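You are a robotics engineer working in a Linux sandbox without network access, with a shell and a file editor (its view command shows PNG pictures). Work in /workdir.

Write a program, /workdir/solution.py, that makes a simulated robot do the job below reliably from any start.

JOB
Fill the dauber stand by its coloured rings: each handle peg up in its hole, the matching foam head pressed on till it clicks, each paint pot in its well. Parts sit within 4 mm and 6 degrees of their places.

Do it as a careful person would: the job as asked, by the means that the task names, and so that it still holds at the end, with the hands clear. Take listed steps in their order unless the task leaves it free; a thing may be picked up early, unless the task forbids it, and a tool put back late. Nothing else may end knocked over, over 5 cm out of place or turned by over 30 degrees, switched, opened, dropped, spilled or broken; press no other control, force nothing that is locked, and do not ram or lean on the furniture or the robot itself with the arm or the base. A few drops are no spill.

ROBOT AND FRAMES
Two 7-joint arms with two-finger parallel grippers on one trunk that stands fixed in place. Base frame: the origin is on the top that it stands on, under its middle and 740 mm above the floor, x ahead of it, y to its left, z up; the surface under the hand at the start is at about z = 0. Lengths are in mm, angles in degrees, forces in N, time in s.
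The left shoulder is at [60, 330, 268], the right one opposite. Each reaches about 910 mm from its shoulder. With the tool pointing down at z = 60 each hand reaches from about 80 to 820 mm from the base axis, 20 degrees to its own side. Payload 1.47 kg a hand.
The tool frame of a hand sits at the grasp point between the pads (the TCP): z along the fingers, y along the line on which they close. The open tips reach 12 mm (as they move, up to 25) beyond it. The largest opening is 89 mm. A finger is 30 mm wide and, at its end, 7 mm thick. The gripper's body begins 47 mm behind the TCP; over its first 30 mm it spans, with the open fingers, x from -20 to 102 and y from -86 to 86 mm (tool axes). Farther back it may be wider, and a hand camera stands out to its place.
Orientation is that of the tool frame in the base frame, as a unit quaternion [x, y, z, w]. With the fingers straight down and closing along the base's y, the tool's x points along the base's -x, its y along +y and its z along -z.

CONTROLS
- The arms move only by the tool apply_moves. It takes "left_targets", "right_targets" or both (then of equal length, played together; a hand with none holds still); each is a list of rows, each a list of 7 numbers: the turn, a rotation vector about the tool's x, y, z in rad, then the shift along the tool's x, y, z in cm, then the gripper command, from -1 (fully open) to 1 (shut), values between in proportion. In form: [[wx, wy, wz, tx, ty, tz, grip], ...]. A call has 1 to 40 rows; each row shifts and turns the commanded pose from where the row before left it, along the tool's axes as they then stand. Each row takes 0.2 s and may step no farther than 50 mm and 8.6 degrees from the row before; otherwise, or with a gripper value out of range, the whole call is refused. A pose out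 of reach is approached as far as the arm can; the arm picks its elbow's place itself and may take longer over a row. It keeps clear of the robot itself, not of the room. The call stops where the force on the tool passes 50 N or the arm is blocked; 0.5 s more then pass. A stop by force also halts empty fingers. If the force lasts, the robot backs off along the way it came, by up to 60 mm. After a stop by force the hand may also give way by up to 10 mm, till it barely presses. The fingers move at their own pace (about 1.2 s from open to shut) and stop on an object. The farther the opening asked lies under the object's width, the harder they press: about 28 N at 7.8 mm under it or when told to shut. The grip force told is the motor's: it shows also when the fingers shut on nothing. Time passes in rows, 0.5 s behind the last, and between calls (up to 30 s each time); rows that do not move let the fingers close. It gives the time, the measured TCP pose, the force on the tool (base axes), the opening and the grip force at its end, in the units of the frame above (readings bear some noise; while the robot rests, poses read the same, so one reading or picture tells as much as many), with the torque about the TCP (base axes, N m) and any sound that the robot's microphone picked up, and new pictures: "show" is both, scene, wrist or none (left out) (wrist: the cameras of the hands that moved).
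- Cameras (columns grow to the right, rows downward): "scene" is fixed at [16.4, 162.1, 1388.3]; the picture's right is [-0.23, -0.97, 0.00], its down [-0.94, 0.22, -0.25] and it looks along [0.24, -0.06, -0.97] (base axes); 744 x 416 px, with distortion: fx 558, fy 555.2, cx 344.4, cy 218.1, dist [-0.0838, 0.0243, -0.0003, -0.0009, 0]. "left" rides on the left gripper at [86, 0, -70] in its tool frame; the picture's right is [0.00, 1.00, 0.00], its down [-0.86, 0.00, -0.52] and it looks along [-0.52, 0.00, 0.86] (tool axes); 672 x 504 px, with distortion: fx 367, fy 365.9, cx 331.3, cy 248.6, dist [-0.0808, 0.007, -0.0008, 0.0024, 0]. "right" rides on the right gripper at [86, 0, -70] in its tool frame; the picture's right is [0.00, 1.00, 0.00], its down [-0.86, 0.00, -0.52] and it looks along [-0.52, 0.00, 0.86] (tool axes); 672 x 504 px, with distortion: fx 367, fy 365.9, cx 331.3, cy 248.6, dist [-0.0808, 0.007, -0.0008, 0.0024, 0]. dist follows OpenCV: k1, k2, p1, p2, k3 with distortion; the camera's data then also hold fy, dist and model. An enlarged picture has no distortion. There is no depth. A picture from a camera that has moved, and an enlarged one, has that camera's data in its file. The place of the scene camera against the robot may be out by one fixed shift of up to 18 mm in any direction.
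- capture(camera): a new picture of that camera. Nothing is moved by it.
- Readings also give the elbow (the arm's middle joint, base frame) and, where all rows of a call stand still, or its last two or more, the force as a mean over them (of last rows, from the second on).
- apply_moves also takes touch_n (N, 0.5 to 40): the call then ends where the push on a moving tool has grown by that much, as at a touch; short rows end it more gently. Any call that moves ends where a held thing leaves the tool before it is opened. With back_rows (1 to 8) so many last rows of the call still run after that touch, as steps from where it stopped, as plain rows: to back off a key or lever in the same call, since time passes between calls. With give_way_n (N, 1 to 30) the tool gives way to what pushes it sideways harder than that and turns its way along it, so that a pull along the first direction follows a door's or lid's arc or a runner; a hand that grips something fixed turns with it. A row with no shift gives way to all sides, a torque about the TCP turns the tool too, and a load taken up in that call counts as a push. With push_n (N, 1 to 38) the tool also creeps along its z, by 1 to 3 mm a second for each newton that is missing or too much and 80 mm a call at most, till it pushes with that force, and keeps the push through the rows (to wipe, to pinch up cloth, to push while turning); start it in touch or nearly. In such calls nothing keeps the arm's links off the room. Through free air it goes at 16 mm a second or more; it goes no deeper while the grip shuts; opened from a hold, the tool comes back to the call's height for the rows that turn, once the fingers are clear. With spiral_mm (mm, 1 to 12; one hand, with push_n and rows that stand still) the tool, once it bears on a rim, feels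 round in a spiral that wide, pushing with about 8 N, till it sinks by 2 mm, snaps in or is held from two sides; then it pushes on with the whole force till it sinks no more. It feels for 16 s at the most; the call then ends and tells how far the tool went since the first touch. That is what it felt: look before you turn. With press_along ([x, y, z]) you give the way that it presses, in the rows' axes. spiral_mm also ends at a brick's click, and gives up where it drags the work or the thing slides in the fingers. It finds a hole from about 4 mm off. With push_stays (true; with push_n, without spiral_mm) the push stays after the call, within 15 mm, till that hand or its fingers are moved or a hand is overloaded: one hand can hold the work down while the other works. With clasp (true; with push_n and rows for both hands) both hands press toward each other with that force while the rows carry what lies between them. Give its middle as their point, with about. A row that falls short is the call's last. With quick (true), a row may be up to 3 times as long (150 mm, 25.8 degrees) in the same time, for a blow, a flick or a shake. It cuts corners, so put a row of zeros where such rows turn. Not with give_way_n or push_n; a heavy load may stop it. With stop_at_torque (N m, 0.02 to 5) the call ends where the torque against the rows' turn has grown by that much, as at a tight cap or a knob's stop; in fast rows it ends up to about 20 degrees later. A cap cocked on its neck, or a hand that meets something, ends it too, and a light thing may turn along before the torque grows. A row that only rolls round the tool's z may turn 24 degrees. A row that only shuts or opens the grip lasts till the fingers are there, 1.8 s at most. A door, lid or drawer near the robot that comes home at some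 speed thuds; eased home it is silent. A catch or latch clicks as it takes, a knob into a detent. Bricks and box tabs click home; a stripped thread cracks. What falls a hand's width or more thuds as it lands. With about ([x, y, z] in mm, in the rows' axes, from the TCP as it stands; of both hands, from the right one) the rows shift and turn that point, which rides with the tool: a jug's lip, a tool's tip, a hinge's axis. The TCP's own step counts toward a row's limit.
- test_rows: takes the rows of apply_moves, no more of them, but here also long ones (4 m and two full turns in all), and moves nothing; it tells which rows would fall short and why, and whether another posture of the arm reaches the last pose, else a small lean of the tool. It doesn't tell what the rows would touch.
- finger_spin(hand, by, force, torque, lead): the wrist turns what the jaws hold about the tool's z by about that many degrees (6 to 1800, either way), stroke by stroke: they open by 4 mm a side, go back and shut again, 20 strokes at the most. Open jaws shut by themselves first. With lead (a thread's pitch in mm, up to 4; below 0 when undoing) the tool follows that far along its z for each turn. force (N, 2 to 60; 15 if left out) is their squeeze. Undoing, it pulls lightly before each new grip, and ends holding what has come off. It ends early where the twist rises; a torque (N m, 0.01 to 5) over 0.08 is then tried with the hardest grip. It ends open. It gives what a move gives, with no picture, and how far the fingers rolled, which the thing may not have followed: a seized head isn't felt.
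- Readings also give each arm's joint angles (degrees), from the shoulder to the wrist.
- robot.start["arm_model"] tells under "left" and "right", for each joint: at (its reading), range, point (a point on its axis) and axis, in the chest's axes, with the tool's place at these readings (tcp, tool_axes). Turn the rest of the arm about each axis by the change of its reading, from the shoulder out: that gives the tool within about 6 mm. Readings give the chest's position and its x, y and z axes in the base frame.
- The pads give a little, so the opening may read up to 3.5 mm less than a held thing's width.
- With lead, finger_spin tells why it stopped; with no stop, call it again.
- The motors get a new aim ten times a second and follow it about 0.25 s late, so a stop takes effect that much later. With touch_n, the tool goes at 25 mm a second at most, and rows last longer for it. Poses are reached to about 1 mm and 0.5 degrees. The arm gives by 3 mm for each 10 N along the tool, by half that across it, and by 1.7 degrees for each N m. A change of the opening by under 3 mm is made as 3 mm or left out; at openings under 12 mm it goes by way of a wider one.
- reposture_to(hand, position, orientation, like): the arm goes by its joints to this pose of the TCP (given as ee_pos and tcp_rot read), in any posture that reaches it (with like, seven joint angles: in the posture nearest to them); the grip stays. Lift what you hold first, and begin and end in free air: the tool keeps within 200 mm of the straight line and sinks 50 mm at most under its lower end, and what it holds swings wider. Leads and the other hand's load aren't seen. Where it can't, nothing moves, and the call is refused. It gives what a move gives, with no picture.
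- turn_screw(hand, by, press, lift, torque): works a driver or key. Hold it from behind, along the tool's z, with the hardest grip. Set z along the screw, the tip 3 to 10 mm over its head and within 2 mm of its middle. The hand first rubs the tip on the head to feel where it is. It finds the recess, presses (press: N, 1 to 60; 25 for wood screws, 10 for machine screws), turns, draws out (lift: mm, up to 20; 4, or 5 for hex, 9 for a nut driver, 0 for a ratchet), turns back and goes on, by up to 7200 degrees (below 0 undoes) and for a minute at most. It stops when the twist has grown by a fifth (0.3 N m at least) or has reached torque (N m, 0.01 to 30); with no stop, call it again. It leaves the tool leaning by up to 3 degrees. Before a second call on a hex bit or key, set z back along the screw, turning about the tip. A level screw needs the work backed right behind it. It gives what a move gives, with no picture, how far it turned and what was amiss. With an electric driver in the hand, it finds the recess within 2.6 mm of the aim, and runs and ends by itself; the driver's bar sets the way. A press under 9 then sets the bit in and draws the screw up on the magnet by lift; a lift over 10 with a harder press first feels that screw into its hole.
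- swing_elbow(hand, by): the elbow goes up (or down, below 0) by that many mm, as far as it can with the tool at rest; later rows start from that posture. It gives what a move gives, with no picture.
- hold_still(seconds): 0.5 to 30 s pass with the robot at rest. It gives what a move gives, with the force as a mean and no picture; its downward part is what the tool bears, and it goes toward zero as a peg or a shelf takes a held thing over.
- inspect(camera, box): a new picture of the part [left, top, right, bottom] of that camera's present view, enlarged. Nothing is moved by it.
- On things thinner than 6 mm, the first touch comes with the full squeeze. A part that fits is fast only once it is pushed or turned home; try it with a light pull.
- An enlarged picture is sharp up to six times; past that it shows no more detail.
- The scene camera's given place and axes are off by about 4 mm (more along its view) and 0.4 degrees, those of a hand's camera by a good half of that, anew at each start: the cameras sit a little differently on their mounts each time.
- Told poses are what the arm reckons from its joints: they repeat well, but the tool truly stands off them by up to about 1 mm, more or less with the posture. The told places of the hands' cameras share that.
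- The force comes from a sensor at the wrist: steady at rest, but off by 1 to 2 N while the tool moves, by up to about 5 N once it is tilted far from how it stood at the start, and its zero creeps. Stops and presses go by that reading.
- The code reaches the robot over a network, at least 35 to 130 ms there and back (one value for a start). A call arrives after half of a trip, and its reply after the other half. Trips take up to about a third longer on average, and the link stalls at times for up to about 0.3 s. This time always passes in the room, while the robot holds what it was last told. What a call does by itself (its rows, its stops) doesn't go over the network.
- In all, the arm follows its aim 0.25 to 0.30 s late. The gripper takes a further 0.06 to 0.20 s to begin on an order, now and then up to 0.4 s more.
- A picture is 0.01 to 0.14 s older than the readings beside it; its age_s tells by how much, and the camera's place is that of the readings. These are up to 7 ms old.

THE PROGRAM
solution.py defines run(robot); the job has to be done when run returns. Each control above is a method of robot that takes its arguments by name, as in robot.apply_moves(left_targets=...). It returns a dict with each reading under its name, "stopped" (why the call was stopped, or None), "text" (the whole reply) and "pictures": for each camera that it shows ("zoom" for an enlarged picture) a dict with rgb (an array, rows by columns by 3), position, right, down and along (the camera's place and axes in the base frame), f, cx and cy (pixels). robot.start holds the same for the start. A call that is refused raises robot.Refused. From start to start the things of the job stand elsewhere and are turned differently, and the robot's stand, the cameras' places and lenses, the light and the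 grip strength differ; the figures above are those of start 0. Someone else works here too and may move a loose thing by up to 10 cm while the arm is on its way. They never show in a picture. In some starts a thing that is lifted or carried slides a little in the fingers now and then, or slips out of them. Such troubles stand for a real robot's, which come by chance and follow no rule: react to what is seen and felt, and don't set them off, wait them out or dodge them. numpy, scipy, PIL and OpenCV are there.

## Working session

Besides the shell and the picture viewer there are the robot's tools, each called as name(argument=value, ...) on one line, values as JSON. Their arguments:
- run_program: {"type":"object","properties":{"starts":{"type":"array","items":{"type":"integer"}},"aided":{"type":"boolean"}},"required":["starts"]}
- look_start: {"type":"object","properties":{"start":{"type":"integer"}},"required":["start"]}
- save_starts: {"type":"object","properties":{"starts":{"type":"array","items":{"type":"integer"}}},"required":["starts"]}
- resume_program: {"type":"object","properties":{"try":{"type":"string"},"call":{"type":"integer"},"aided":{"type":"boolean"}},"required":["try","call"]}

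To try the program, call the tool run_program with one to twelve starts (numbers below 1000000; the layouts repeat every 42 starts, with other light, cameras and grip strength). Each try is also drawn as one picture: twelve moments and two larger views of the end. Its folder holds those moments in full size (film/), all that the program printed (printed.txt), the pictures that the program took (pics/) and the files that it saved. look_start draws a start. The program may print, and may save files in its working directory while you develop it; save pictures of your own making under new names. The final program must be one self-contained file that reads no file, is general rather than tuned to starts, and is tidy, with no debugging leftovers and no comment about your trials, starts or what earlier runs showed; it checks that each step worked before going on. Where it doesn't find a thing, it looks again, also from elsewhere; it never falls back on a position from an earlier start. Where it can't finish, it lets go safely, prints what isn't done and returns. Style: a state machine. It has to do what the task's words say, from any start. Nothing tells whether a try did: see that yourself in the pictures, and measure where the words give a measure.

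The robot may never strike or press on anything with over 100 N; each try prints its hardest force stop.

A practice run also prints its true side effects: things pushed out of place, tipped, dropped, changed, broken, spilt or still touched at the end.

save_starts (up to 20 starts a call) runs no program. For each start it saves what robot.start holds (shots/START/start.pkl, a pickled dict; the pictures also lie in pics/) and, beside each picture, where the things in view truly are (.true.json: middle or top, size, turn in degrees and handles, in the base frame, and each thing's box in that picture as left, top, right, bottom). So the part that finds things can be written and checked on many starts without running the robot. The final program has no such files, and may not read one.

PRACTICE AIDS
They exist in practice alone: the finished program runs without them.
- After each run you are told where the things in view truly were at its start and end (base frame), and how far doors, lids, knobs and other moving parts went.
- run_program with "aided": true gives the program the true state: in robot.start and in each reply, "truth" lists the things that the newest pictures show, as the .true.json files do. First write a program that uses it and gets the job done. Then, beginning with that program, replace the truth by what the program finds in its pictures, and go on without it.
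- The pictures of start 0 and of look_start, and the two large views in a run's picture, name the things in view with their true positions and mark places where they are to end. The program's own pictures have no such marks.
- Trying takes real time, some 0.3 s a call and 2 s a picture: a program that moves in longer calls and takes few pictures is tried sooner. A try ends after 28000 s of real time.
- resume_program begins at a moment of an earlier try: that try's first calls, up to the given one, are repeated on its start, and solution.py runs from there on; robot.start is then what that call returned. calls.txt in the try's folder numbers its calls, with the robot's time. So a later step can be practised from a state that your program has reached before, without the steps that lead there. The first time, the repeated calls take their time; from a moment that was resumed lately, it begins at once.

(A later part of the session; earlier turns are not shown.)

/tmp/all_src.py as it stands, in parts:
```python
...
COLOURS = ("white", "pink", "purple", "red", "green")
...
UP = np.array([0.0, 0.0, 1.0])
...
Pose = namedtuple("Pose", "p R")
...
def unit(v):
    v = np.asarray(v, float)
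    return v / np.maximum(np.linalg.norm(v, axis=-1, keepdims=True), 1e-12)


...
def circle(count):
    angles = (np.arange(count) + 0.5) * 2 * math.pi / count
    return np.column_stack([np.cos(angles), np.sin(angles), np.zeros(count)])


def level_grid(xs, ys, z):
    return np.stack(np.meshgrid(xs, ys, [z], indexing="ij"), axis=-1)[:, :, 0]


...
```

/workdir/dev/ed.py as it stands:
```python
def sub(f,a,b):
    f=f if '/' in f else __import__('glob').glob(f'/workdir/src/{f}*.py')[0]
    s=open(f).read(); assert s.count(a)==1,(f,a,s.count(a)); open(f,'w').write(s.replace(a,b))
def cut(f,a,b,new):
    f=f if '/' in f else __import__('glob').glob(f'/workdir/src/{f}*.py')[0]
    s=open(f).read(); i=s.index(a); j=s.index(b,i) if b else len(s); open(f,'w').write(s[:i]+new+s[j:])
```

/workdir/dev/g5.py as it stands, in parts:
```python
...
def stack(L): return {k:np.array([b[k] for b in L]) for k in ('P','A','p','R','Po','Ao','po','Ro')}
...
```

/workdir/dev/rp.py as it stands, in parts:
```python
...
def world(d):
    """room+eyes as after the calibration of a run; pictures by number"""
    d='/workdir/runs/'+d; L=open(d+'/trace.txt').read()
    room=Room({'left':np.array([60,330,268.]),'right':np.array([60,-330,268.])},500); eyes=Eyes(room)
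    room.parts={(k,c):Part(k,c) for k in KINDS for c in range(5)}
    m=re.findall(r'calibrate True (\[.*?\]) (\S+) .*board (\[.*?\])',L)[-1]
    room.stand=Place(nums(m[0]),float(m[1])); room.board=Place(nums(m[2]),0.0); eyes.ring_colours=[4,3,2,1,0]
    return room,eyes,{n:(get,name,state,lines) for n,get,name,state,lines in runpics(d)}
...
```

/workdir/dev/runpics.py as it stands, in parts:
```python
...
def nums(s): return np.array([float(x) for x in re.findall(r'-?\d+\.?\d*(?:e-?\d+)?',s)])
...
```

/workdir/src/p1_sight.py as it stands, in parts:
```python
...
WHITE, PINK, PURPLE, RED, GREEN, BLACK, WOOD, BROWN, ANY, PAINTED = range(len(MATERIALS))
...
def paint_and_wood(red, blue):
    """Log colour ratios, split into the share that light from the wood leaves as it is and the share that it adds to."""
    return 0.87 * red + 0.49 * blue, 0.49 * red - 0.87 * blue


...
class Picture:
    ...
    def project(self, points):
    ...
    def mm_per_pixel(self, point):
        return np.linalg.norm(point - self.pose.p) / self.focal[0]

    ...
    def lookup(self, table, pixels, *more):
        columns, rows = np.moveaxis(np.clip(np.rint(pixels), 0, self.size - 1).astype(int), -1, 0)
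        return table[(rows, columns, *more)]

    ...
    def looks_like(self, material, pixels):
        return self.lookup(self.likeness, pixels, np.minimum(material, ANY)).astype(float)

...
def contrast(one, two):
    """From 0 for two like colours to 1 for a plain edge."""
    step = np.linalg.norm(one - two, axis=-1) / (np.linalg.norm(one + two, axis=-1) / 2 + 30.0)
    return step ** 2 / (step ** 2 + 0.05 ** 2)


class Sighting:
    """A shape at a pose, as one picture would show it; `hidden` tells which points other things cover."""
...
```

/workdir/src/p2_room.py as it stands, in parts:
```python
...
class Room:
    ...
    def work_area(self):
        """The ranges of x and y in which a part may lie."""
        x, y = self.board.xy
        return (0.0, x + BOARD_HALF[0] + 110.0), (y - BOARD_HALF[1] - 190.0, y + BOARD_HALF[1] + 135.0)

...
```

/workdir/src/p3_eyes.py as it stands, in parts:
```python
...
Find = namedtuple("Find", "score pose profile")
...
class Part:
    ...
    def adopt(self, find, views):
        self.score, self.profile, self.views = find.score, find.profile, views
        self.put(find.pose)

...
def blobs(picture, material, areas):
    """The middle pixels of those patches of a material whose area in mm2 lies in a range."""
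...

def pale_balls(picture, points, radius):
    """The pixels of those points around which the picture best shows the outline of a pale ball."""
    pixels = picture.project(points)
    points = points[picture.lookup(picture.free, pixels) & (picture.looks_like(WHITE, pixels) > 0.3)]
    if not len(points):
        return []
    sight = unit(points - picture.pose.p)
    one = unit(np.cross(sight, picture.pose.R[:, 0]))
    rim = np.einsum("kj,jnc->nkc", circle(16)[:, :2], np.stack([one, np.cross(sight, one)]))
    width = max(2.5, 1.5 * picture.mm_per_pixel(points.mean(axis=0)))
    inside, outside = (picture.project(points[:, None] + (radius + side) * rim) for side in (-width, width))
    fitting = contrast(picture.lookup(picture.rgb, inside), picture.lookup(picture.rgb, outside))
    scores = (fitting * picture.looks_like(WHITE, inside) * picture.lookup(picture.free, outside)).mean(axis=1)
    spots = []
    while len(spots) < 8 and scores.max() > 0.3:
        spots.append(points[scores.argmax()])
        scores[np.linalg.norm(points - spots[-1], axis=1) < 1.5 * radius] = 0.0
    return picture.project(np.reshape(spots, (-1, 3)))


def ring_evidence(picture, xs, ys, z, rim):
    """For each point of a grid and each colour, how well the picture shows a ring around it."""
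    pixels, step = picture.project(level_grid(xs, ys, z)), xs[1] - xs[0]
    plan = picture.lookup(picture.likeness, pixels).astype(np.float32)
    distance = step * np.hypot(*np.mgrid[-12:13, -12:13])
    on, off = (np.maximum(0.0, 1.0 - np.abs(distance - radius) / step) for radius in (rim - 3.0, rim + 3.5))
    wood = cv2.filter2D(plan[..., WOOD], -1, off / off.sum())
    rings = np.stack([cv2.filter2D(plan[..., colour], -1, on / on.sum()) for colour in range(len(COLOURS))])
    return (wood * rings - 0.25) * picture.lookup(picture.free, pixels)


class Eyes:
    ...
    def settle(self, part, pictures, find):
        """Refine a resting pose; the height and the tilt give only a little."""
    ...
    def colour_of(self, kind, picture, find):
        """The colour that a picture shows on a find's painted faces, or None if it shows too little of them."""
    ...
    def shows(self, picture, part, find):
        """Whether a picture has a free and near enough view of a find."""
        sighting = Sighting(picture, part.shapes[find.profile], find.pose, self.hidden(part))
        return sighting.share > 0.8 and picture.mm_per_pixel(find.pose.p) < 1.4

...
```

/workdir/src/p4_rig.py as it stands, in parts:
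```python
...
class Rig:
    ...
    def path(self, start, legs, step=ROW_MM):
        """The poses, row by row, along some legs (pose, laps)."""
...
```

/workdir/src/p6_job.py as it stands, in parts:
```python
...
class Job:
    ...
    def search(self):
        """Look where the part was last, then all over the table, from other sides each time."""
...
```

```bash
cd /workdir/dev; cat rp.py; cat t6.py; cat pm.py; cat ../src/p1_sight.py
```

```text
from runpics import *
def world(d):
    """room+eyes as after the calibration of a run; pictures by number"""
    d='/workdir/runs/'+d; L=open(d+'/trace.txt').read()
    room=Room({'left':np.array([60,330,268.]),'right':np.array([60,-330,268.])},500); eyes=Eyes(room)
    room.parts={(k,c):Part(k,c) for k in KINDS for c in range(5)}
    m=re.findall(r'calibrate True (\[.*?\]) (\S+) .*board (\[.*?\])',L)[-1]
    room.stand=Place(nums(m[0]),float(m[1])); room.board=Place(nums(m[2]),0.0); eyes.ring_colours=[4,3,2,1,0]
    return room,eyes,{n:(get,name,state,lines) for n,get,name,state,lines in runpics(d)}
def truths(d):
    L=open('/workdir/runs/'+d+'/trace.txt').read(); T={}
    for m in re.finditer(r'seen (\w+) (\w+) [\d.]+ v\d (\[.*?\]) tilt \S+ ERR (\[.*?\]) /(\d+)',L):
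        T.setdefault((m[2],COLOURS.index(m[1])),(nums(m[3])-nums(m[4]),float(m[5])))
    return T
"""replay the sweep's scan of some runs"""
from rp import *
import resource
def one(d):
    room,eyes,P=world(d); L=open(f'/workdir/runs/{d}/trace.txt').read()
    pics=[P[n][0]() for n in P if P[n][2] in('SURVEY','SWEEP')]
    T=truths(d); t=time.process_time(); eyes.scan(pics); bad=[]
    for key,p in room.parts.items():
        e=None if p.pose is None or key not in T else np.linalg.norm(p.middle-T[key][0])
        if e is None or e>3.5 or not p.sure or len(p.views)<2: bad.append(f"{p.name} {p.score:.2f} v{len(p.views)} err {e if e is None else round(e,1)}")
    return f"{d} cpu {time.process_time()-t:.0f} rss {resource.getrusage(0).ru_maxrss//1024} {bad}"
from multiprocessing import Pool
with Pool(2) as Q:
    for r in Q.imap(one,[os.path.basename(d) for a in sys.argv[1:] for d in sorted(glob.glob(f'/workdir/runs/{a}*')) if 'seen' in open(d+'/trace.txt').read()]): print(r,flush=True)
"""montage of trace pictures: pm.py RUN n n n ..."""
import sys,glob,cv2,numpy as np
d='/workdir/runs/'+sys.argv[1]; files=sorted(f for f in glob.glob(d+'/pics/*.png') if '/000_' not in f); T=[]
for n in map(int,sys.argv[2:]):
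    im=cv2.imread(files[n-1]); cv2.putText(im,str(n),(5,25),0,.8,(0,0,255),2); T.append(im)
c=min(3,len(T)) if len(T)!=4 else 2
while len(T)%c: T.append(T[0]*0)
cv2.imwrite('/tmp/m.png',np.vstack([np.hstack(T[i:i+c]) for i in range(0,len(T),c)]))

# ---------------------------------------------------------------------------------------- pictures and shapes

MATERIALS = COLOURS + ("black", "wood", "brown", "any", "painted")
WHITE, PINK, PURPLE, RED, GREEN, BLACK, WOOD, BROWN, ANY, PAINTED = range(len(MATERIALS))
OWN, BACKGROUND = -1, -2            # in a profile: the part's own colour; beside an outline: whatever lies behind

# Profiles from the foot up: (height, radius, material of the band that starts there).
PROFILES = {
    "pot": [(0, 0, OWN), (0.01, 15.8, OWN), (1.2, 16.9, OWN), (12, 17.1, WHITE), (30.3, 17, ANY), (33.1, 16.9, BLACK),
            (44.3, 16.9, BLACK), (45, 16, BLACK), (45.01, 11.6, OWN), (45.02, 0, OWN)],
    "head": [(0.02, 0, ANY), (0.01, 4, WHITE), (0, 16.6, WHITE), (12, 16.6, WHITE), (12.01, 15, OWN), (15.9, 19.7, OWN),
             (21, 20.3, OWN), (30.1, 20.3, OWN), (34.4, 18.2, OWN), (39.1, 14.5, OWN), (41.9, 9.3, OWN), (42.5, 0, OWN)],
    "handle": [(0, 0, OWN), (0.01, 5.9, OWN), (80, 5.9, WOOD), (80.01, 10, WOOD), (86, 10, WOOD), (86.01, 4, WOOD),
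               (96, 3.8, WOOD), (96.01, 0, WOOD)],
}
PROFILES["handle in socket"] = [(0, 0, BROWN), (0.01, 15.8, BROWN), (23.8, 15.9, BROWN), (23.81, 5.9, OWN),
                                *PROFILES["handle"][2:]]

Edges = namedtuple("Edges", "points across inner outer")    # `across` points from the inner side to the outer
Outline = namedtuple("Outline", "edges patches materials")  # patches are spots well inside, of these materials


def ramp(x, zero, one):
    return np.clip((x - zero) / (one - zero), 0.0, 1.0)


class Solid:
    """A solid of revolution about its z axis, made of conical bands."""
    SPACING = 2.6

    def __init__(self, profile, colour):
        self.heights, self.radii, materials = np.array(profile, float).T
        self.materials = np.append(np.where(materials == OWN, colour, materials)[:-1].astype(int), BACKGROUND)
        self.slopes = np.diff(self.radii) / np.diff(self.heights)
        self.length, self.radius = self.heights.max(), self.radii.max()
        self.middle = self.length / 2 * UP
        rims = [(circle(int(2 * math.pi * r / self.SPACING)), h, r) for h, r in zip(self.heights, self.radii) if r > 1]
        self.rim_points = np.vstack([ring * r + h * UP for ring, h, r in rims])
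        self.rim_tangents = np.vstack([np.cross(UP, ring) for ring, _, _ in rims])
        counts = np.ceil(np.hypot(np.diff(self.heights), np.diff(self.radii)) / self.SPACING).astype(int)
        counts[np.abs(self.slopes) > 20] = 0
        self.side_bands = np.repeat(np.arange(len(counts)), counts)
        self.side_heights = np.concatenate([h + (np.arange(n) + 0.5) / max(n, 1) * rise
                                            for h, rise, n in zip(self.heights, np.diff(self.heights), counts)])

    def radius_at(self, height):
        """The radius that each band's cone has at a height."""
        return self.radii[:-1] + self.slopes * (height - self.heights[:-1])

    def rest_height(self, axis):
        """How high the middle lies above the floor when the solid rests with its axis so."""
        return np.max(self.radii * math.hypot(axis[0], axis[1]) - (self.heights - self.middle[2]) * axis[2])

    def cast(self, eye, targets):
        """The material that the eye sees toward each target, and how far behind the target it lies."""
        rays = unit(targets - eye)
        rho, lift = self.radius_at(eye[2]), rays[:, 2:] * self.slopes
        a = 1.0 - rays[:, 2:] ** 2 - lift ** 2
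        b = rays[:, :2] @ eye[:2, None] - lift * rho
        with np.errstate(invalid="ignore", divide="ignore"):
            root = np.sqrt(b * b - a * (eye[:2] @ eye[:2] - rho ** 2))
            depths = np.stack([(-b - root) / a, (-b + root) / a])
            heights = eye[2] + depths * rays[:, 2:]
            on_band = (heights - self.heights[:-1]) * (heights - self.heights[1:]) <= 0
        depths = np.where(on_band, depths, 1e6).min(axis=0)
        nearest = depths.min(axis=1)
        bands = np.where(nearest < 1e6, depths.argmin(axis=1), -1)
        return self.materials[bands], nearest - np.linalg.norm(targets - eye, axis=1)

    def outline(self, eye, margin):
        """The edges that an eye sees, with the materials that lie a margin to either side of them."""
        bands, heights = self.side_bands, self.side_heights
        cosine = self.radius_at(eye[2])[bands] / max(math.hypot(eye[0], eye[1]), 1e-6)
        bands, heights, cosine = (np.tile(x[np.abs(cosine) < 1], 2) for x in (bands, heights, cosine))
        angles = math.atan2(eye[1], eye[0]) + np.arccos(cosine) * np.repeat([1, -1], len(bands) // 2)
        radial = np.column_stack([np.cos(angles), np.sin(angles), np.zeros(len(angles))])
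        radii = self.radii[bands] + self.slopes[bands] * (heights - self.heights[bands])
        points = np.vstack([self.rim_points, radial * radii[:, None] + heights[:, None] * UP])
        tangents = np.vstack([self.rim_tangents, radial * self.slopes[bands, None] + UP])
        across = unit(np.cross(tangents, points - eye))
        (one, one_depth), (two, two_depth) = (self.cast(eye, points + side * across) for side in (-0.02, 0.02))
        keep = (one != two) & (np.minimum(one_depth, two_depth) > -2.5)
        points, across = points[keep], across[keep] * np.where(one[keep] == BACKGROUND, -1.0, 1.0)[:, None]
        inner, outer = (self.cast(eye, points + side * across)[0] for side in (-margin, margin))
        edges = select(Edges(points, across, inner, outer), (inner != outer) & (inner != BACKGROUND))
        spine = np.outer(np.clip(edges.points[::2, 2], self.radius, self.length - self.radius), UP)
        patches = 0.45 * edges.points[::2] + 0.55 * spine
        materials = self.cast(eye, patches)[0]
        return Outline(edges, patches[materials >= 0], materials[materials >= 0])

    @staticmethod
    def along(edges, sight):
        return np.cross(edges.across, sight)


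class Flat:
    """Edges that lie level and look the same from everywhere."""

    def __init__(self, points, across, inner, outer, inset):
        inner, outer = (np.broadcast_to(material, len(points)) for material in (inner, outer))
        self.whole = Outline(Edges(points, across, inner, outer), (points - inset * across)[::3], inner[::3])
        self.middle = points.mean(axis=0)

    def outline(self, eye, margin):
        return self.whole

    @staticmethod
    def along(edges, sight):
        return np.cross(edges.across, UP)


def ring_shape(colours):
    """The outer edges of the stand's coloured rings, in the stand's frame."""
    rings = [(circle(int(1.6 * rim)), rim, np.array([x, y, z]), colour)
             for y, colour in zip(SLOT_Y, colours) for x, z, rim in RINGS]
    return Flat(np.vstack([centre + rim * ring for ring, rim, centre, _ in rings]), np.vstack([r[0] for r in rings]),
                np.concatenate([[colour] * len(ring) for ring, _, _, colour in rings]), WOOD, 2.6)


def board_shape():
    """The edges of the board's top, in the board's frame."""
    points, across = [], []
    for axis in (0, 1):
        for side in (-1.0, 1.0):
            for position in np.arange(15.0 - BOARD_HALF[1 - axis], BOARD_HALF[1 - axis], 20.0):
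                points.append([*np.roll([side * BOARD_HALF[axis], position], axis), BOARD_TOP])
                across.append([*np.roll([side, 0.0], axis), 0.0])
    return Flat(np.array(points), np.array(across), WOOD, ANY, 8.0)


def paint_and_wood(red, blue):
    """Log colour ratios, split into the share that light from the wood leaves as it is and the share that it adds to."""
    return 0.87 * red + 0.49 * blue, 0.49 * red - 0.87 * blue


class Camera:
    """What is known of a hand's camera: where it sits on the tool and how it renders white."""
    TILT = 31.0

    def __init__(self):
        self.told_mount = Pose(np.array([86.0, 0.0, -70.0]), turn([0.0, -math.radians(self.TILT), 0.0]) @ about_z(90.0))
        self.mount = self.told_mount
        self.cast = np.zeros(2, np.float32)


class Picture:
    """A hand camera's picture, with the tool's pose and what each pixel's colour looks like."""
    SIDE = 2.5                      # pixels from an edge at which the colours beside it are read
    WOOD_CHROMA = np.array([0.112, -0.233])

    def __init__(self, data, camera, tcp, opening):
        self.camera = camera
        self.tool = Pose(tcp, np.column_stack([data["right"], data["down"], data["along"]]) @ camera.told_mount.R.T)
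        self.focal, self.centre = np.array([data["f"], data["fy"]]), np.array([data["cx"], data["cy"]])
        self.distortion = np.array(data["dist"], float)
        self.rgb = cv2.GaussianBlur(data["rgb"].astype(np.float32), (0, 0), 0.7)
        self.size = np.array(self.rgb.shape[1::-1])
        self.free = np.zeros(self.rgb.shape[:2], bool)
        self.free[4:-4, 4:-4] = True
        self.cover_fingers(opening)
        self.classify()

    # -- geometry

    @property
    def pose(self):
        mount = self.camera.mount
        return Pose(placed(self.tool, mount.p), self.tool.R @ mount.R)

    def project(self, points):
        pose = self.pose
        local = (points - pose.p) @ pose.R
        x, y = np.moveaxis(np.clip(local[..., :2] / np.maximum(local[..., 2:], 1.0), -1.6, 1.6), -1, 0)
        k1, k2, p1, p2, _ = self.distortion
        r2 = x * x + y * y
        gain = 1.0 + r2 * (k1 + k2 * r2)
        return np.stack([x * gain + 2 * p1 * x * y + p2 * (r2 + 2 * x * x),
                         y * gain + 2 * p2 * x * y + p1 * (r2 + 2 * y * y)], axis=-1) * self.focal + self.centre

    def at_height(self, pixels, z):
        """The points at a height that some pixels show."""
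        plain = (np.asarray(pixels, float).reshape(-1, 1, 2) - self.centre) / self.focal
        plain = cv2.undistortPoints(plain, np.eye(3), self.distortion)[:, 0]
        pose = self.pose
        rays = np.column_stack([plain, np.ones(len(plain))]) @ pose.R.T
        return pose.p + rays * ((z - pose.p[2]) / np.minimum(rays[:, 2], -0.05))[:, None]

    def mm_per_pixel(self, point):
        return np.linalg.norm(point - self.pose.p) / self.focal[0]

    def cover(self, points):
        """Leave out the pixels behind a convex body."""
        hull, mask = cv2.convexHull(self.project(points).astype(np.int32)), np.zeros(self.free.shape, np.uint8)
        cv2.fillConvexPoly(mask, hull, 1)
        self.free &= cv2.polylines(mask, [hull], True, 1, 9) == 0

    def cover_fingers(self, opening):
        tip, half = fingertip(opening), opening / 2
        for side in (-1, 1):
            for sections in (((0, 1, 7), (-13, 1, 11), (-38, 1, 16)),
                             ((-28, 6, 15), (-38, 5, 24), (-50, 5, 28), (-62, 12, 40))):
                corners = [(x, side * (half + y), tip + z) for z, *ys in sections for y in ys for x in (-15, 15)]
                self.cover(placed(self.tool, np.array(corners)))

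    def lookup(self, table, pixels, *more):
        columns, rows = np.moveaxis(np.clip(np.rint(pixels), 0, self.size - 1).astype(int), -1, 0)
        return table[(rows, columns, *more)]

    # -- colour

    def classify(self):
        logs = np.log(self.rgb + 4.0)
        self.chroma = logs[..., ::2] - logs[..., 1:2] - self.camera.cast
        light = logs.mean(axis=2)
        light -= np.percentile(light[self.free], 65)
        red, blue = self.chroma[..., 0], self.chroma[..., 1]
        paint, woodiness = paint_and_wood(red, blue)
        woodiness += 0.17 * np.minimum(light, 0.0)
        hue = np.degrees(np.arctan2(blue + 0.12, red - 0.05))

        def hues(low, high):
            return ramp(hue, low - 4.0, low + 4.0) * ramp(hue, high + 4.0, high - 4.0)

        plain, dull = ramp(np.abs(paint), 0.25, 0.13), ramp(np.abs(paint), 0.42, 0.27)
        self.likeness = np.stack([
            plain * ramp(woodiness, 0.22, 0.12) * ramp(light, -1.1, -0.7),
            ramp(paint, 0.17, 0.3) * hues(19.0, 47.0),
            ramp(paint, 0.12, 0.25) * hues(47.0, 110.0),
            ramp(paint, 0.2, 0.35) * hues(-30.0, 21.0),
            ramp(paint, -0.12, -0.25),
            dull * ramp(light, -0.35, -0.6),
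            plain * ramp(woodiness, 0.08, 0.16),
            dull * ramp(light, -0.2, -0.45) * ramp(woodiness, -0.15, -0.03),
            np.ones_like(light)], axis=2).astype(np.float16)

    def balance_on_wood(self):
        """Set the camera's white by the board, which makes up the warmer half of a view from high above."""
        chroma = self.chroma[self.free]
        woodiness = paint_and_wood(*chroma.T)[1]
        self.camera.cast += np.median(chroma[woodiness > woodiness.mean()], axis=0) - self.WOOD_CHROMA
        self.classify()

    def looks_like(self, material, pixels):
        return self.lookup(self.likeness, pixels, np.minimum(material, ANY)).astype(float)

    def colours_at(self, pixels):
        flat = pixels.reshape(len(pixels), -1, 2).astype(np.float32)
        return cv2.remap(self.rgb, flat, None, cv2.INTER_LINEAR,
                         borderMode=cv2.BORDER_REPLICATE).reshape(*pixels.shape[:-1], 3)

    def side_agreement(self, pixels, normals, inner, outer):
        """How well the colours on both sides of some edge pixels suit the materials expected there."""
        inside, outside = pixels - self.SIDE * normals, pixels + self.SIDE * normals
        stands_out = np.where((inner > WHITE) & (inner < BLACK), 1.0, 0.0)
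        beyond = np.where(outer == BACKGROUND, 1.0 - stands_out * self.looks_like(inner, outside),
                          self.looks_like(outer, outside))
        return (0.1 + 0.9 * self.looks_like(inner, inside)) * (0.2 + 0.8 * beyond)


def contrast(one, two):
    """From 0 for two like colours to 1 for a plain edge."""
    step = np.linalg.norm(one - two, axis=-1) / (np.linalg.norm(one + two, axis=-1) / 2 + 30.0)
    return step ** 2 / (step ** 2 + 0.05 ** 2)


class Sighting:
    """A shape at a pose, as one picture would show it; `hidden` tells which points other things cover."""

    def __init__(self, picture, shape, pose, hidden=None):
        self.picture, self.pose = picture, pose
        scale = picture.mm_per_pixel(placed(pose, shape.middle))
        eye = np.linalg.solve(pose.R, picture.pose.p - pose.p)
        edges, patches, materials = shape.outline(eye, Picture.SIDE * scale)
        points = placed(pose, np.vstack([edges.points, patches]))
        pixels = picture.project(points)
        seen = picture.lookup(picture.free, pixels)
        if hidden is not None and seen.any():
            seen[seen] = ~hidden(points[seen], picture.pose.p)
        on_edges, on_patches = seen[:len(edges.points)], seen[len(edges.points):]
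        self.share = on_edges.mean() if len(on_edges) else 0.0
        self.edges, self.pixels = select(edges, on_edges), pixels[:len(on_edges)][on_edges]
        self.patches, self.materials = pixels[len(on_edges):][on_patches], materials[on_patches]
        along = shape.along(self.edges, unit(self.edges.points - eye))
        ahead = picture.project(placed(pose, self.edges.points + 0.1 * along)) - self.pixels
        aside = picture.project(placed(pose, self.edges.points + 0.1 * self.edges.across)) - self.pixels
        self.normals = unit(ahead[:, ::-1] * [1.0, -1.0])
        self.normals *= np.sign((self.normals * aside).sum(axis=1))[:, None]
        self.found = self.quality = None

    def is_usable(self):
        return len(self.pixels) >= 12 and len(self.patches) >= 3

    def patch_agreement(self, shifts):
        return self.picture.looks_like(self.materials, self.patches + shifts[:, None]).mean(axis=1)

    def slide(self, reach, step):
        """The shift within some pixels at which the outline suits the picture best, and its score there."""
        line = np.arange(-(reach // step), reach // step + 1) * step
        shifts = np.stack(np.meshgrid(line, line), axis=-1).reshape(-1, 2)
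        every = slice(None, None, max(1, len(self.pixels) // 50))
        edges, normals, pixels = select(self.edges, every), self.normals[every], self.pixels[every] + shifts[:, None]
        sides = (self.picture.lookup(self.picture.rgb, pixels + side * normals) for side in (-0.8 * step, 0.8 * step))
        fitting = contrast(*sides) * self.picture.side_agreement(pixels, normals, edges.inner, edges.outer)
        scores = fitting.mean(axis=1) * np.sqrt(self.patch_agreement(shifts))
        return shifts[scores.argmax()], scores.max()

    def match(self, reach):
        """Find each edge in the picture, within some pixels across it."""
        offsets = np.arange(-reach - 1.5, reach + 1.6, 0.5)
        pixels = self.pixels[:, None] + offsets[:, None] * self.normals[:, None]
        along = self.normals[:, None, ::-1] * [1.0, -1.0]
        colours = sum(self.picture.colours_at(pixels + side * along) for side in (-1.2, 0.0, 1.2)) / 3
        slope = np.linalg.norm(colours[:, 4:] - colours[:, :-4], axis=2)
        before, here, after = slope[:, :-2], slope[:, 1:-1], slope[:, 2:]
        quality = contrast(colours[:, 5:-1], colours[:, 1:-5]) * (here >= before) * (here > after)
        quality *= self.picture.side_agreement(pixels[:, 3:-3], self.normals[:, None],
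                                               self.edges.inner[:, None], self.edges.outer[:, None])
        rank = quality * np.sqrt(np.sqrt(here)) / (1.0 + (offsets[3:-3] / reach) ** 2)
        best = np.arange(len(rank)), rank.argmax(axis=1)
        bend = np.minimum(before[best] + after[best] - 2 * here[best], -1e-6)
        offset = offsets[3:-3][best[1]] + np.clip(0.25 * (before[best] - after[best]) / bend, -0.25, 0.25)
        self.found, self.quality = self.pixels + offset[:, None] * self.normals, quality[best]
        return self

    def misses(self, pose):
        """Pixels by which the edges of the shape at a pose miss those found."""
        return ((self.picture.project(placed(pose, self.edges.points)) - self.found) * self.normals).sum(axis=1)

    def score(self):
        """From 0 to 1: how much of the outline the picture bears out."""
        if not self.is_usable():
            return 0.0
        closeness = np.exp(-0.5 * (self.match(2.5).misses(self.pose) / 1.3) ** 2)
        return float((self.quality * closeness).mean() * np.sqrt(self.patch_agreement(np.zeros((1, 2)))[0]))


def fit(shape, pictures, pose_of, start, prior, reaches, hidden=None):
    """The parameters at which a shape's edges lie best on those in the pictures.

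    pose_of maps parameters to a pose; prior maps them to misses in units of their spread.
    """
    x = np.array(start, float)
    for reach in reaches:
        pose = pose_of(x)
        sightings = [Sighting(picture, shape, pose, hidden) for picture in pictures]
        sightings = [sighting.match(reach) for sighting in sightings if sighting.is_usable()]
        if not sightings:
            break
        weights = np.sqrt(np.concatenate([sighting.quality for sighting in sightings]))
        tolerance = max(0.6, reach / 4)

        def residuals(x):
            pose = pose_of(x)
            misses = np.concatenate([sighting.misses(pose) for sighting in sightings])
            softened = np.sign(misses) * tolerance * np.sqrt(np.log1p((misses / tolerance) ** 2))
            return np.concatenate([weights * softened, prior(x)])

        x = least_squares(residuals, x, method="lm", xtol=1e-3, ftol=1e-3, max_nfev=12 * (len(x) + 1)).x
    return x
```

```bash
cd /workdir/dev; python pm.py 029_start2040 6 7 22 23 28 42; cat > h1.py <<'EOF'
from rp import *
room,eyes,P=world('029_start2040')
b=eyes.blanks['handle']; spot=np.array([337,474.,23])
for n in (2,3,4,5,6,7,21,22,23,27,28,29,39,42):
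    pic=P[n][0](); px=pic.project(spot)
    if not pic.lookup(pic.free,px): continue
    seeds=list(eyes.seeds(b,pic)); near=[s for s in seeds if np.linalg.norm(s.pixel-px)*pic.mm_per_pixel(spot)<25]
    pose=Pose(np.array([337,474.,9]),np.eye(3)); f=Find(1,pose,'handle in socket')
    s=eyes.settle(b,[pic],f); sp=eyes.settle(room.parts['handle',PURPLE],[pic],f)
    sg=Sighting(pic,b.shapes[f.profile],s.pose); pp=sg.patches[sg.materials==PAINTED]
    ch=paint_and_wood(*np.median(pic.lookup(pic.chroma,pp),axis=0)) if len(pp) else None
    r=[eyes.search(b,[pic],x) for x in near]
    print(n,px.round(),len(seeds),'near',len(near),[round(x.score,2) for x in r],'blank',round(s.score,2),'purple',round(sp.score,2),'share',round(sg.share,2),'colour',eyes.colour_of('handle',pic,s),np.round(ch,2) if ch else None,len(pp))
EOF
OMP_NUM_THREADS=1 python h1.py
```

```text
2 [125. 250.] 14 near 0 [] blank 0.77 purple 0.76 share 1.0 colour 2 [ 0.78 -0.29] 22
3 [  9. 222.] 13 near 1 [0.07] blank 0.07 purple 0.07 share 0.29 colour None None 0
4 [228. 463.] 10 near 0 [] blank 0.51 purple 0.3 share 0.64 colour 0 [0.07 0.43] 21
6 [341. 292.] 10 near 0 [] blank 0.76 purple 0.73 share 1.0 colour 2 [ 0.73 -0.23] 24
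7 [375. 216.] 6 near 0 [] blank 0.8 purple 0.78 share 1.0 colour 2 [ 0.68 -0.26] 19
21 [ 70. 316.] 8 near 0 [] blank 0.77 purple 0.76 share 0.85 colour 2 [ 0.84 -0.31] 25
22 [371. 406.] 8 near 1 [0.45] blank 0.84 purple 0.83 share 1.0 colour 2 [ 0.81 -0.28] 27
23 [480. 200.] 4 near 0 [] blank 0.72 purple 0.7 share 1.0 colour 2 [ 0.73 -0.27] 23
29 [402. 348.] 1 near 0 [] blank 0.83 purple 0.82 share 1.0 colour 2 [ 0.83 -0.35] 24
42 [266.  79.] 9 near 1 [0.63] blank 0.64 purple 0.57 share 1.0 colour 2 [ 0.37 -0.03] 8
```

View /tmp/m.png

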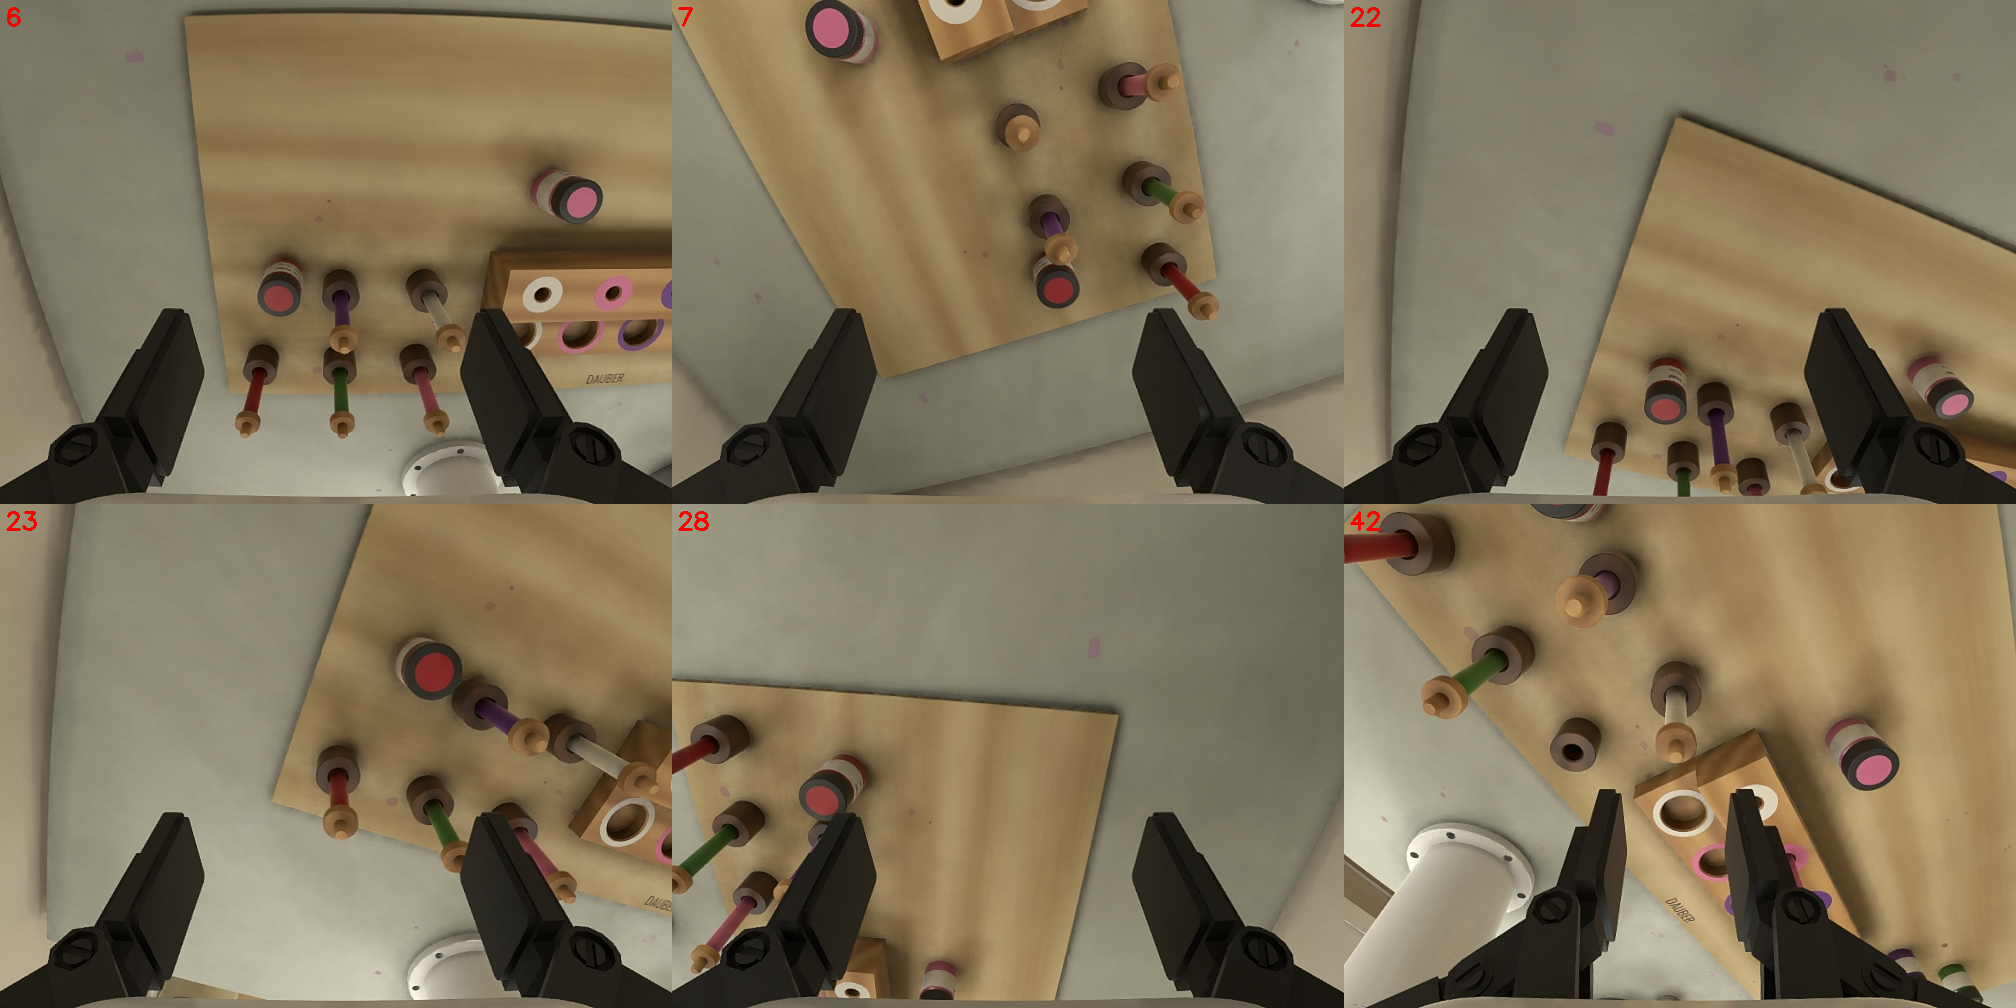

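```bash
cd /workdir; cat > /tmp/e1.py <<'EOF'
from ed import *
cut('p3','def pale_balls(','def ring_evidence','''def discs(picture, material, points, radius):
    """The pixels of those points around which the picture shows a round outline of a material, the plainest first."""
    pixels = picture.project(points)
    nearby = cv2.blur(picture.likeness[..., material].astype(np.float32), (25, 25))
    points = points[picture.lookup(picture.free, pixels) & (picture.lookup(nearby, pixels) > 0.2)]
    if not len(points):
        return
    sight = unit(points - picture.pose.p)
    one = unit(np.cross(sight, picture.pose.R[:, 0]))
    rim = np.einsum("kj,jnc->nkc", circle(16)[:, :2], np.stack([one, np.cross(sight, one)]))
    width = max(2.5, 1.5 * picture.mm_per_pixel(points.mean(axis=0)))
    inside, outside = (picture.project(points[:, None] + (radius + side) * rim) for side in (-width, width))
    fitting = contrast(picture.lookup(picture.rgb, inside), picture.lookup(picture.rgb, outside))
    scores = (fitting * picture.looks_like(material, inside) * picture.lookup(picture.free, outside)).mean(axis=1)
    while scores.max() > 0.3:
        spot = points[scores.argmax()]
        scores[np.linalg.norm(points - spot, axis=1) < 1.5 * radius] = 0.0
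        yield picture.project(spot)


''')
EOF
PYTHONPATH=dev python /tmp/e1.py; cd dev; cat runpics.py | head -40; cat > h2.py <<'EOF'
from rp import *
from collections import Counter
def one(d):
    room,eyes,P=world(d); L=open(f'/workdir/runs/{d}/trace.txt').read(); L=L[:L.index('CHOOSE')]; C=Counter()
    for m in re.finditer(r'seen (\w+) (\w+) ([\d.]+) v\d (\[.*?\]) tilt (\S+)',L):
        p=room.parts[m[2],COLOURS.index(m[1])]
        if float(m[3])>.6 and float(m[5])<3: p.adopt(Find(.9,Pose(nums(m[4])-p.solid.middle,np.eye(3)),'handle in socket' if p.kind=='handle' else p.kind),[])
    grid=level_grid(*(np.arange(a,b,3.0) for a,b in room.work_area()),0.0).reshape(-1,3)
    for n in P:
        if P[n][2] not in('SURVEY','SWEEP'): continue
        pic=P[n][0](); cache={}
        for p in room.parts.values():
            if not p.score or not eyes.shows(pic,p,p.find): continue
            mat,h,r,ar={'pot':(BLACK,39,17,(120,1800)),'handle':(BROWN,14,16.5,(300,1800)),'head':(p.colour,26,20.3,(250,2200))}[p.kind]
            key=(p.kind,mat)
            if key not in cache:
                t=time.process_time(); cache[key]=(blobs(pic,mat,ar),np.reshape(list(islice(discs(pic,mat,grid+(h+7)*UP,r),40)),(-1,2))); C['t']+=time.process_time()-t; C['calls']+=1
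                C[p.kind,'nb']+=len(cache[key][0]); C[p.kind,'nd']+=len(cache[key][1]); C[p.kind,'pics']+=1
            px=pic.project(p.pose.p+h*UP); s=pic.mm_per_pixel(p.middle)
            e=[np.abs(x-px).max(axis=1)*s for x in cache[key]]; a,b=[(len(x) and x.min()<10) for x in e]
            k=p.kind+('W' if p.kind=='head' and p.colour==0 else '')
            C[k,'n']+=1; C[k,'blob']+=bool(a); C[k,'disc']+=bool(b); C[k,'any']+=bool(a or b); C[k,'rank<12']+=bool(b and e[1].argmin()<12)
    return C
from multiprocessing import Pool
T=Counter()
for d in [os.path.basename(d) for a in sys.argv[1:] for d in sorted(glob.glob(f'/workdir/runs/{a}*'))]: T.update(one(d))
for k in ('handle','pot','head','headW'): print(k,{b:T[k,b] for b in ('n','blob','disc','any','rank<12','nb','nd','pics')})
print(T['t']/T['calls'])
EOF
OMP_NUM_THREADS=1 python h2.py 029 028; cat /tmp/sim_all.txt | cut -c1-160
```

```text
from vis import *
import re,json,os
from PIL import Image
def nums(s): return np.array([float(x) for x in re.findall(r'-?\d+\.?\d*(?:e-?\d+)?',s)])
def runpics(d):
    """yields (n, picture, part name, state, following trace lines)"""
    L=open(d+'/trace.txt').read().splitlines(); files=sorted(f for f in glob.glob(d+'/pics/*.png') if '/000_' not in f)
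    cams={h:Camera() for h in HANDS}; hand=None
    for l in L:
        if l.strip().startswith('pic '): hand=l.split()[2]
        if 'calibrate True' in l:
            c=cams[hand]; m=re.search(r'mount (\[.*?\]) (\[.*?\]) cast (\[.*?\])',l); c.mount=Pose(nums(m[1]),c.told_mount.R@turn(np.radians(nums(m[2])))); c.cast=nums(m[3])
    state=name=''
    for i,l in enumerate(L):
        if l[:1].isupper(): w=l.split(); state,name=w[0],' '.join(w[1:3])
        m=re.match(r'\s+pic (\d+) (\w+) tcp (\[.*?\]) w ([\d.]+)',l)
        if m:
            j=i+1
            while j<len(L) and not L[j].strip().startswith('pic '): j+=1
            def get(m=m):
                f=files[int(m[1])-1]; data=json.load(open(f[:-3]+'json')); data['rgb']=np.array(Image.open(f).convert('RGB')); assert m[2] in f
                P=Picture(data,cams[m[2]],nums(m[3]),float(m[4])); P.raw=data['rgb']; P.width=float(m[4]); return P
            yield int(m[1]),get,name,state,L[i:j]
def inhand_cases(d):
    for n,get,name,state,lines in runpics(d):
        for l in lines:
            m=re.search(r'in_hand ([\d.]+) foot (\[.*?\]) was (\[.*?\]) axis (\[.*?\]) was (\[.*?\]) (\[.*?\]) tilt [\d.]+ ERR (\[.*?\])',l)
            if m:
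                a=np.radians(nums(m[5])); ax=np.array([a[0],a[1],-np.sqrt(max(0,1-a@a))]); w=name.split()
                yield n,get,Part(w[1],COLOURS.index(w[0])),Pose(nums(m[3]),frame_around(ax)),nums(m[6])-nums(m[7])
handle {'n': 239, 'blob': 184, 'disc': 237, 'any': 239, 'rank<12': 212, 'nb': 1081, 'nd': 3072, 'pics': 86}
pot {'n': 278, 'blob': 243, 'disc': 271, 'any': 278, 'rank<12': 262, 'nb': 2069, 'nd': 3008, 'pics': 124}
head {'n': 247, 'blob': 247, 'disc': 247, 'any': 247, 'rank<12': 247, 'nb': 761, 'nd': 1335, 'pics': 268}
headW {'n': 21, 'blob': 0, 'disc': 21, 'any': 21, 'rank<12': 19, 'nb': 0, 'nd': 0, 'pics': 0}
0.03018219466108783
0 t 405 rep 7 cpu 22 l12 l0 l0 l12 l12 r0 r0 r0 r24 r24 r24 r24 r24 r18 l24
1 t 459 rep 8 cpu 28 l12 l0 l0 l0 l0 l12 l0 l24 r0 r24 r24 r24 r-62S r24 l18 l0S r18
2 t 390 rep 5 cpu 20 l12 l0 l0 l12 l12 r0 r24 r0 r18 r12 r18 r24 r24 l18 l24
3 t 404 rep 7 cpu 19 l12 l0 l0 l12 l12 r0 r0 r0 r18 l12 l24 l18 r24 r24 r24
4 t 378 rep 5 cpu 17 l12 l0 l0 l12 l12 r0 r12 r0 r18 r18 r18 r24 r24 l24 l18
5 t 402 rep 7 cpu 17 l12 l0 l0 l0 l0 l0 l12 r0 r0 l18 l18 r24 r24 r18 l24
6 t 452 rep 8 cpu 33 l12 l0 l0 l12 l12 r0 r18 r0 r24 r-62S r18 r18 r24 r24 l18 l89L l-62S l24
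7 t 405 rep 5 cpu 17 l12 l0 l0 l12 l12 l-62S l0 r0 r0 r24 r18 r18 r24 r24 l24 l18
```

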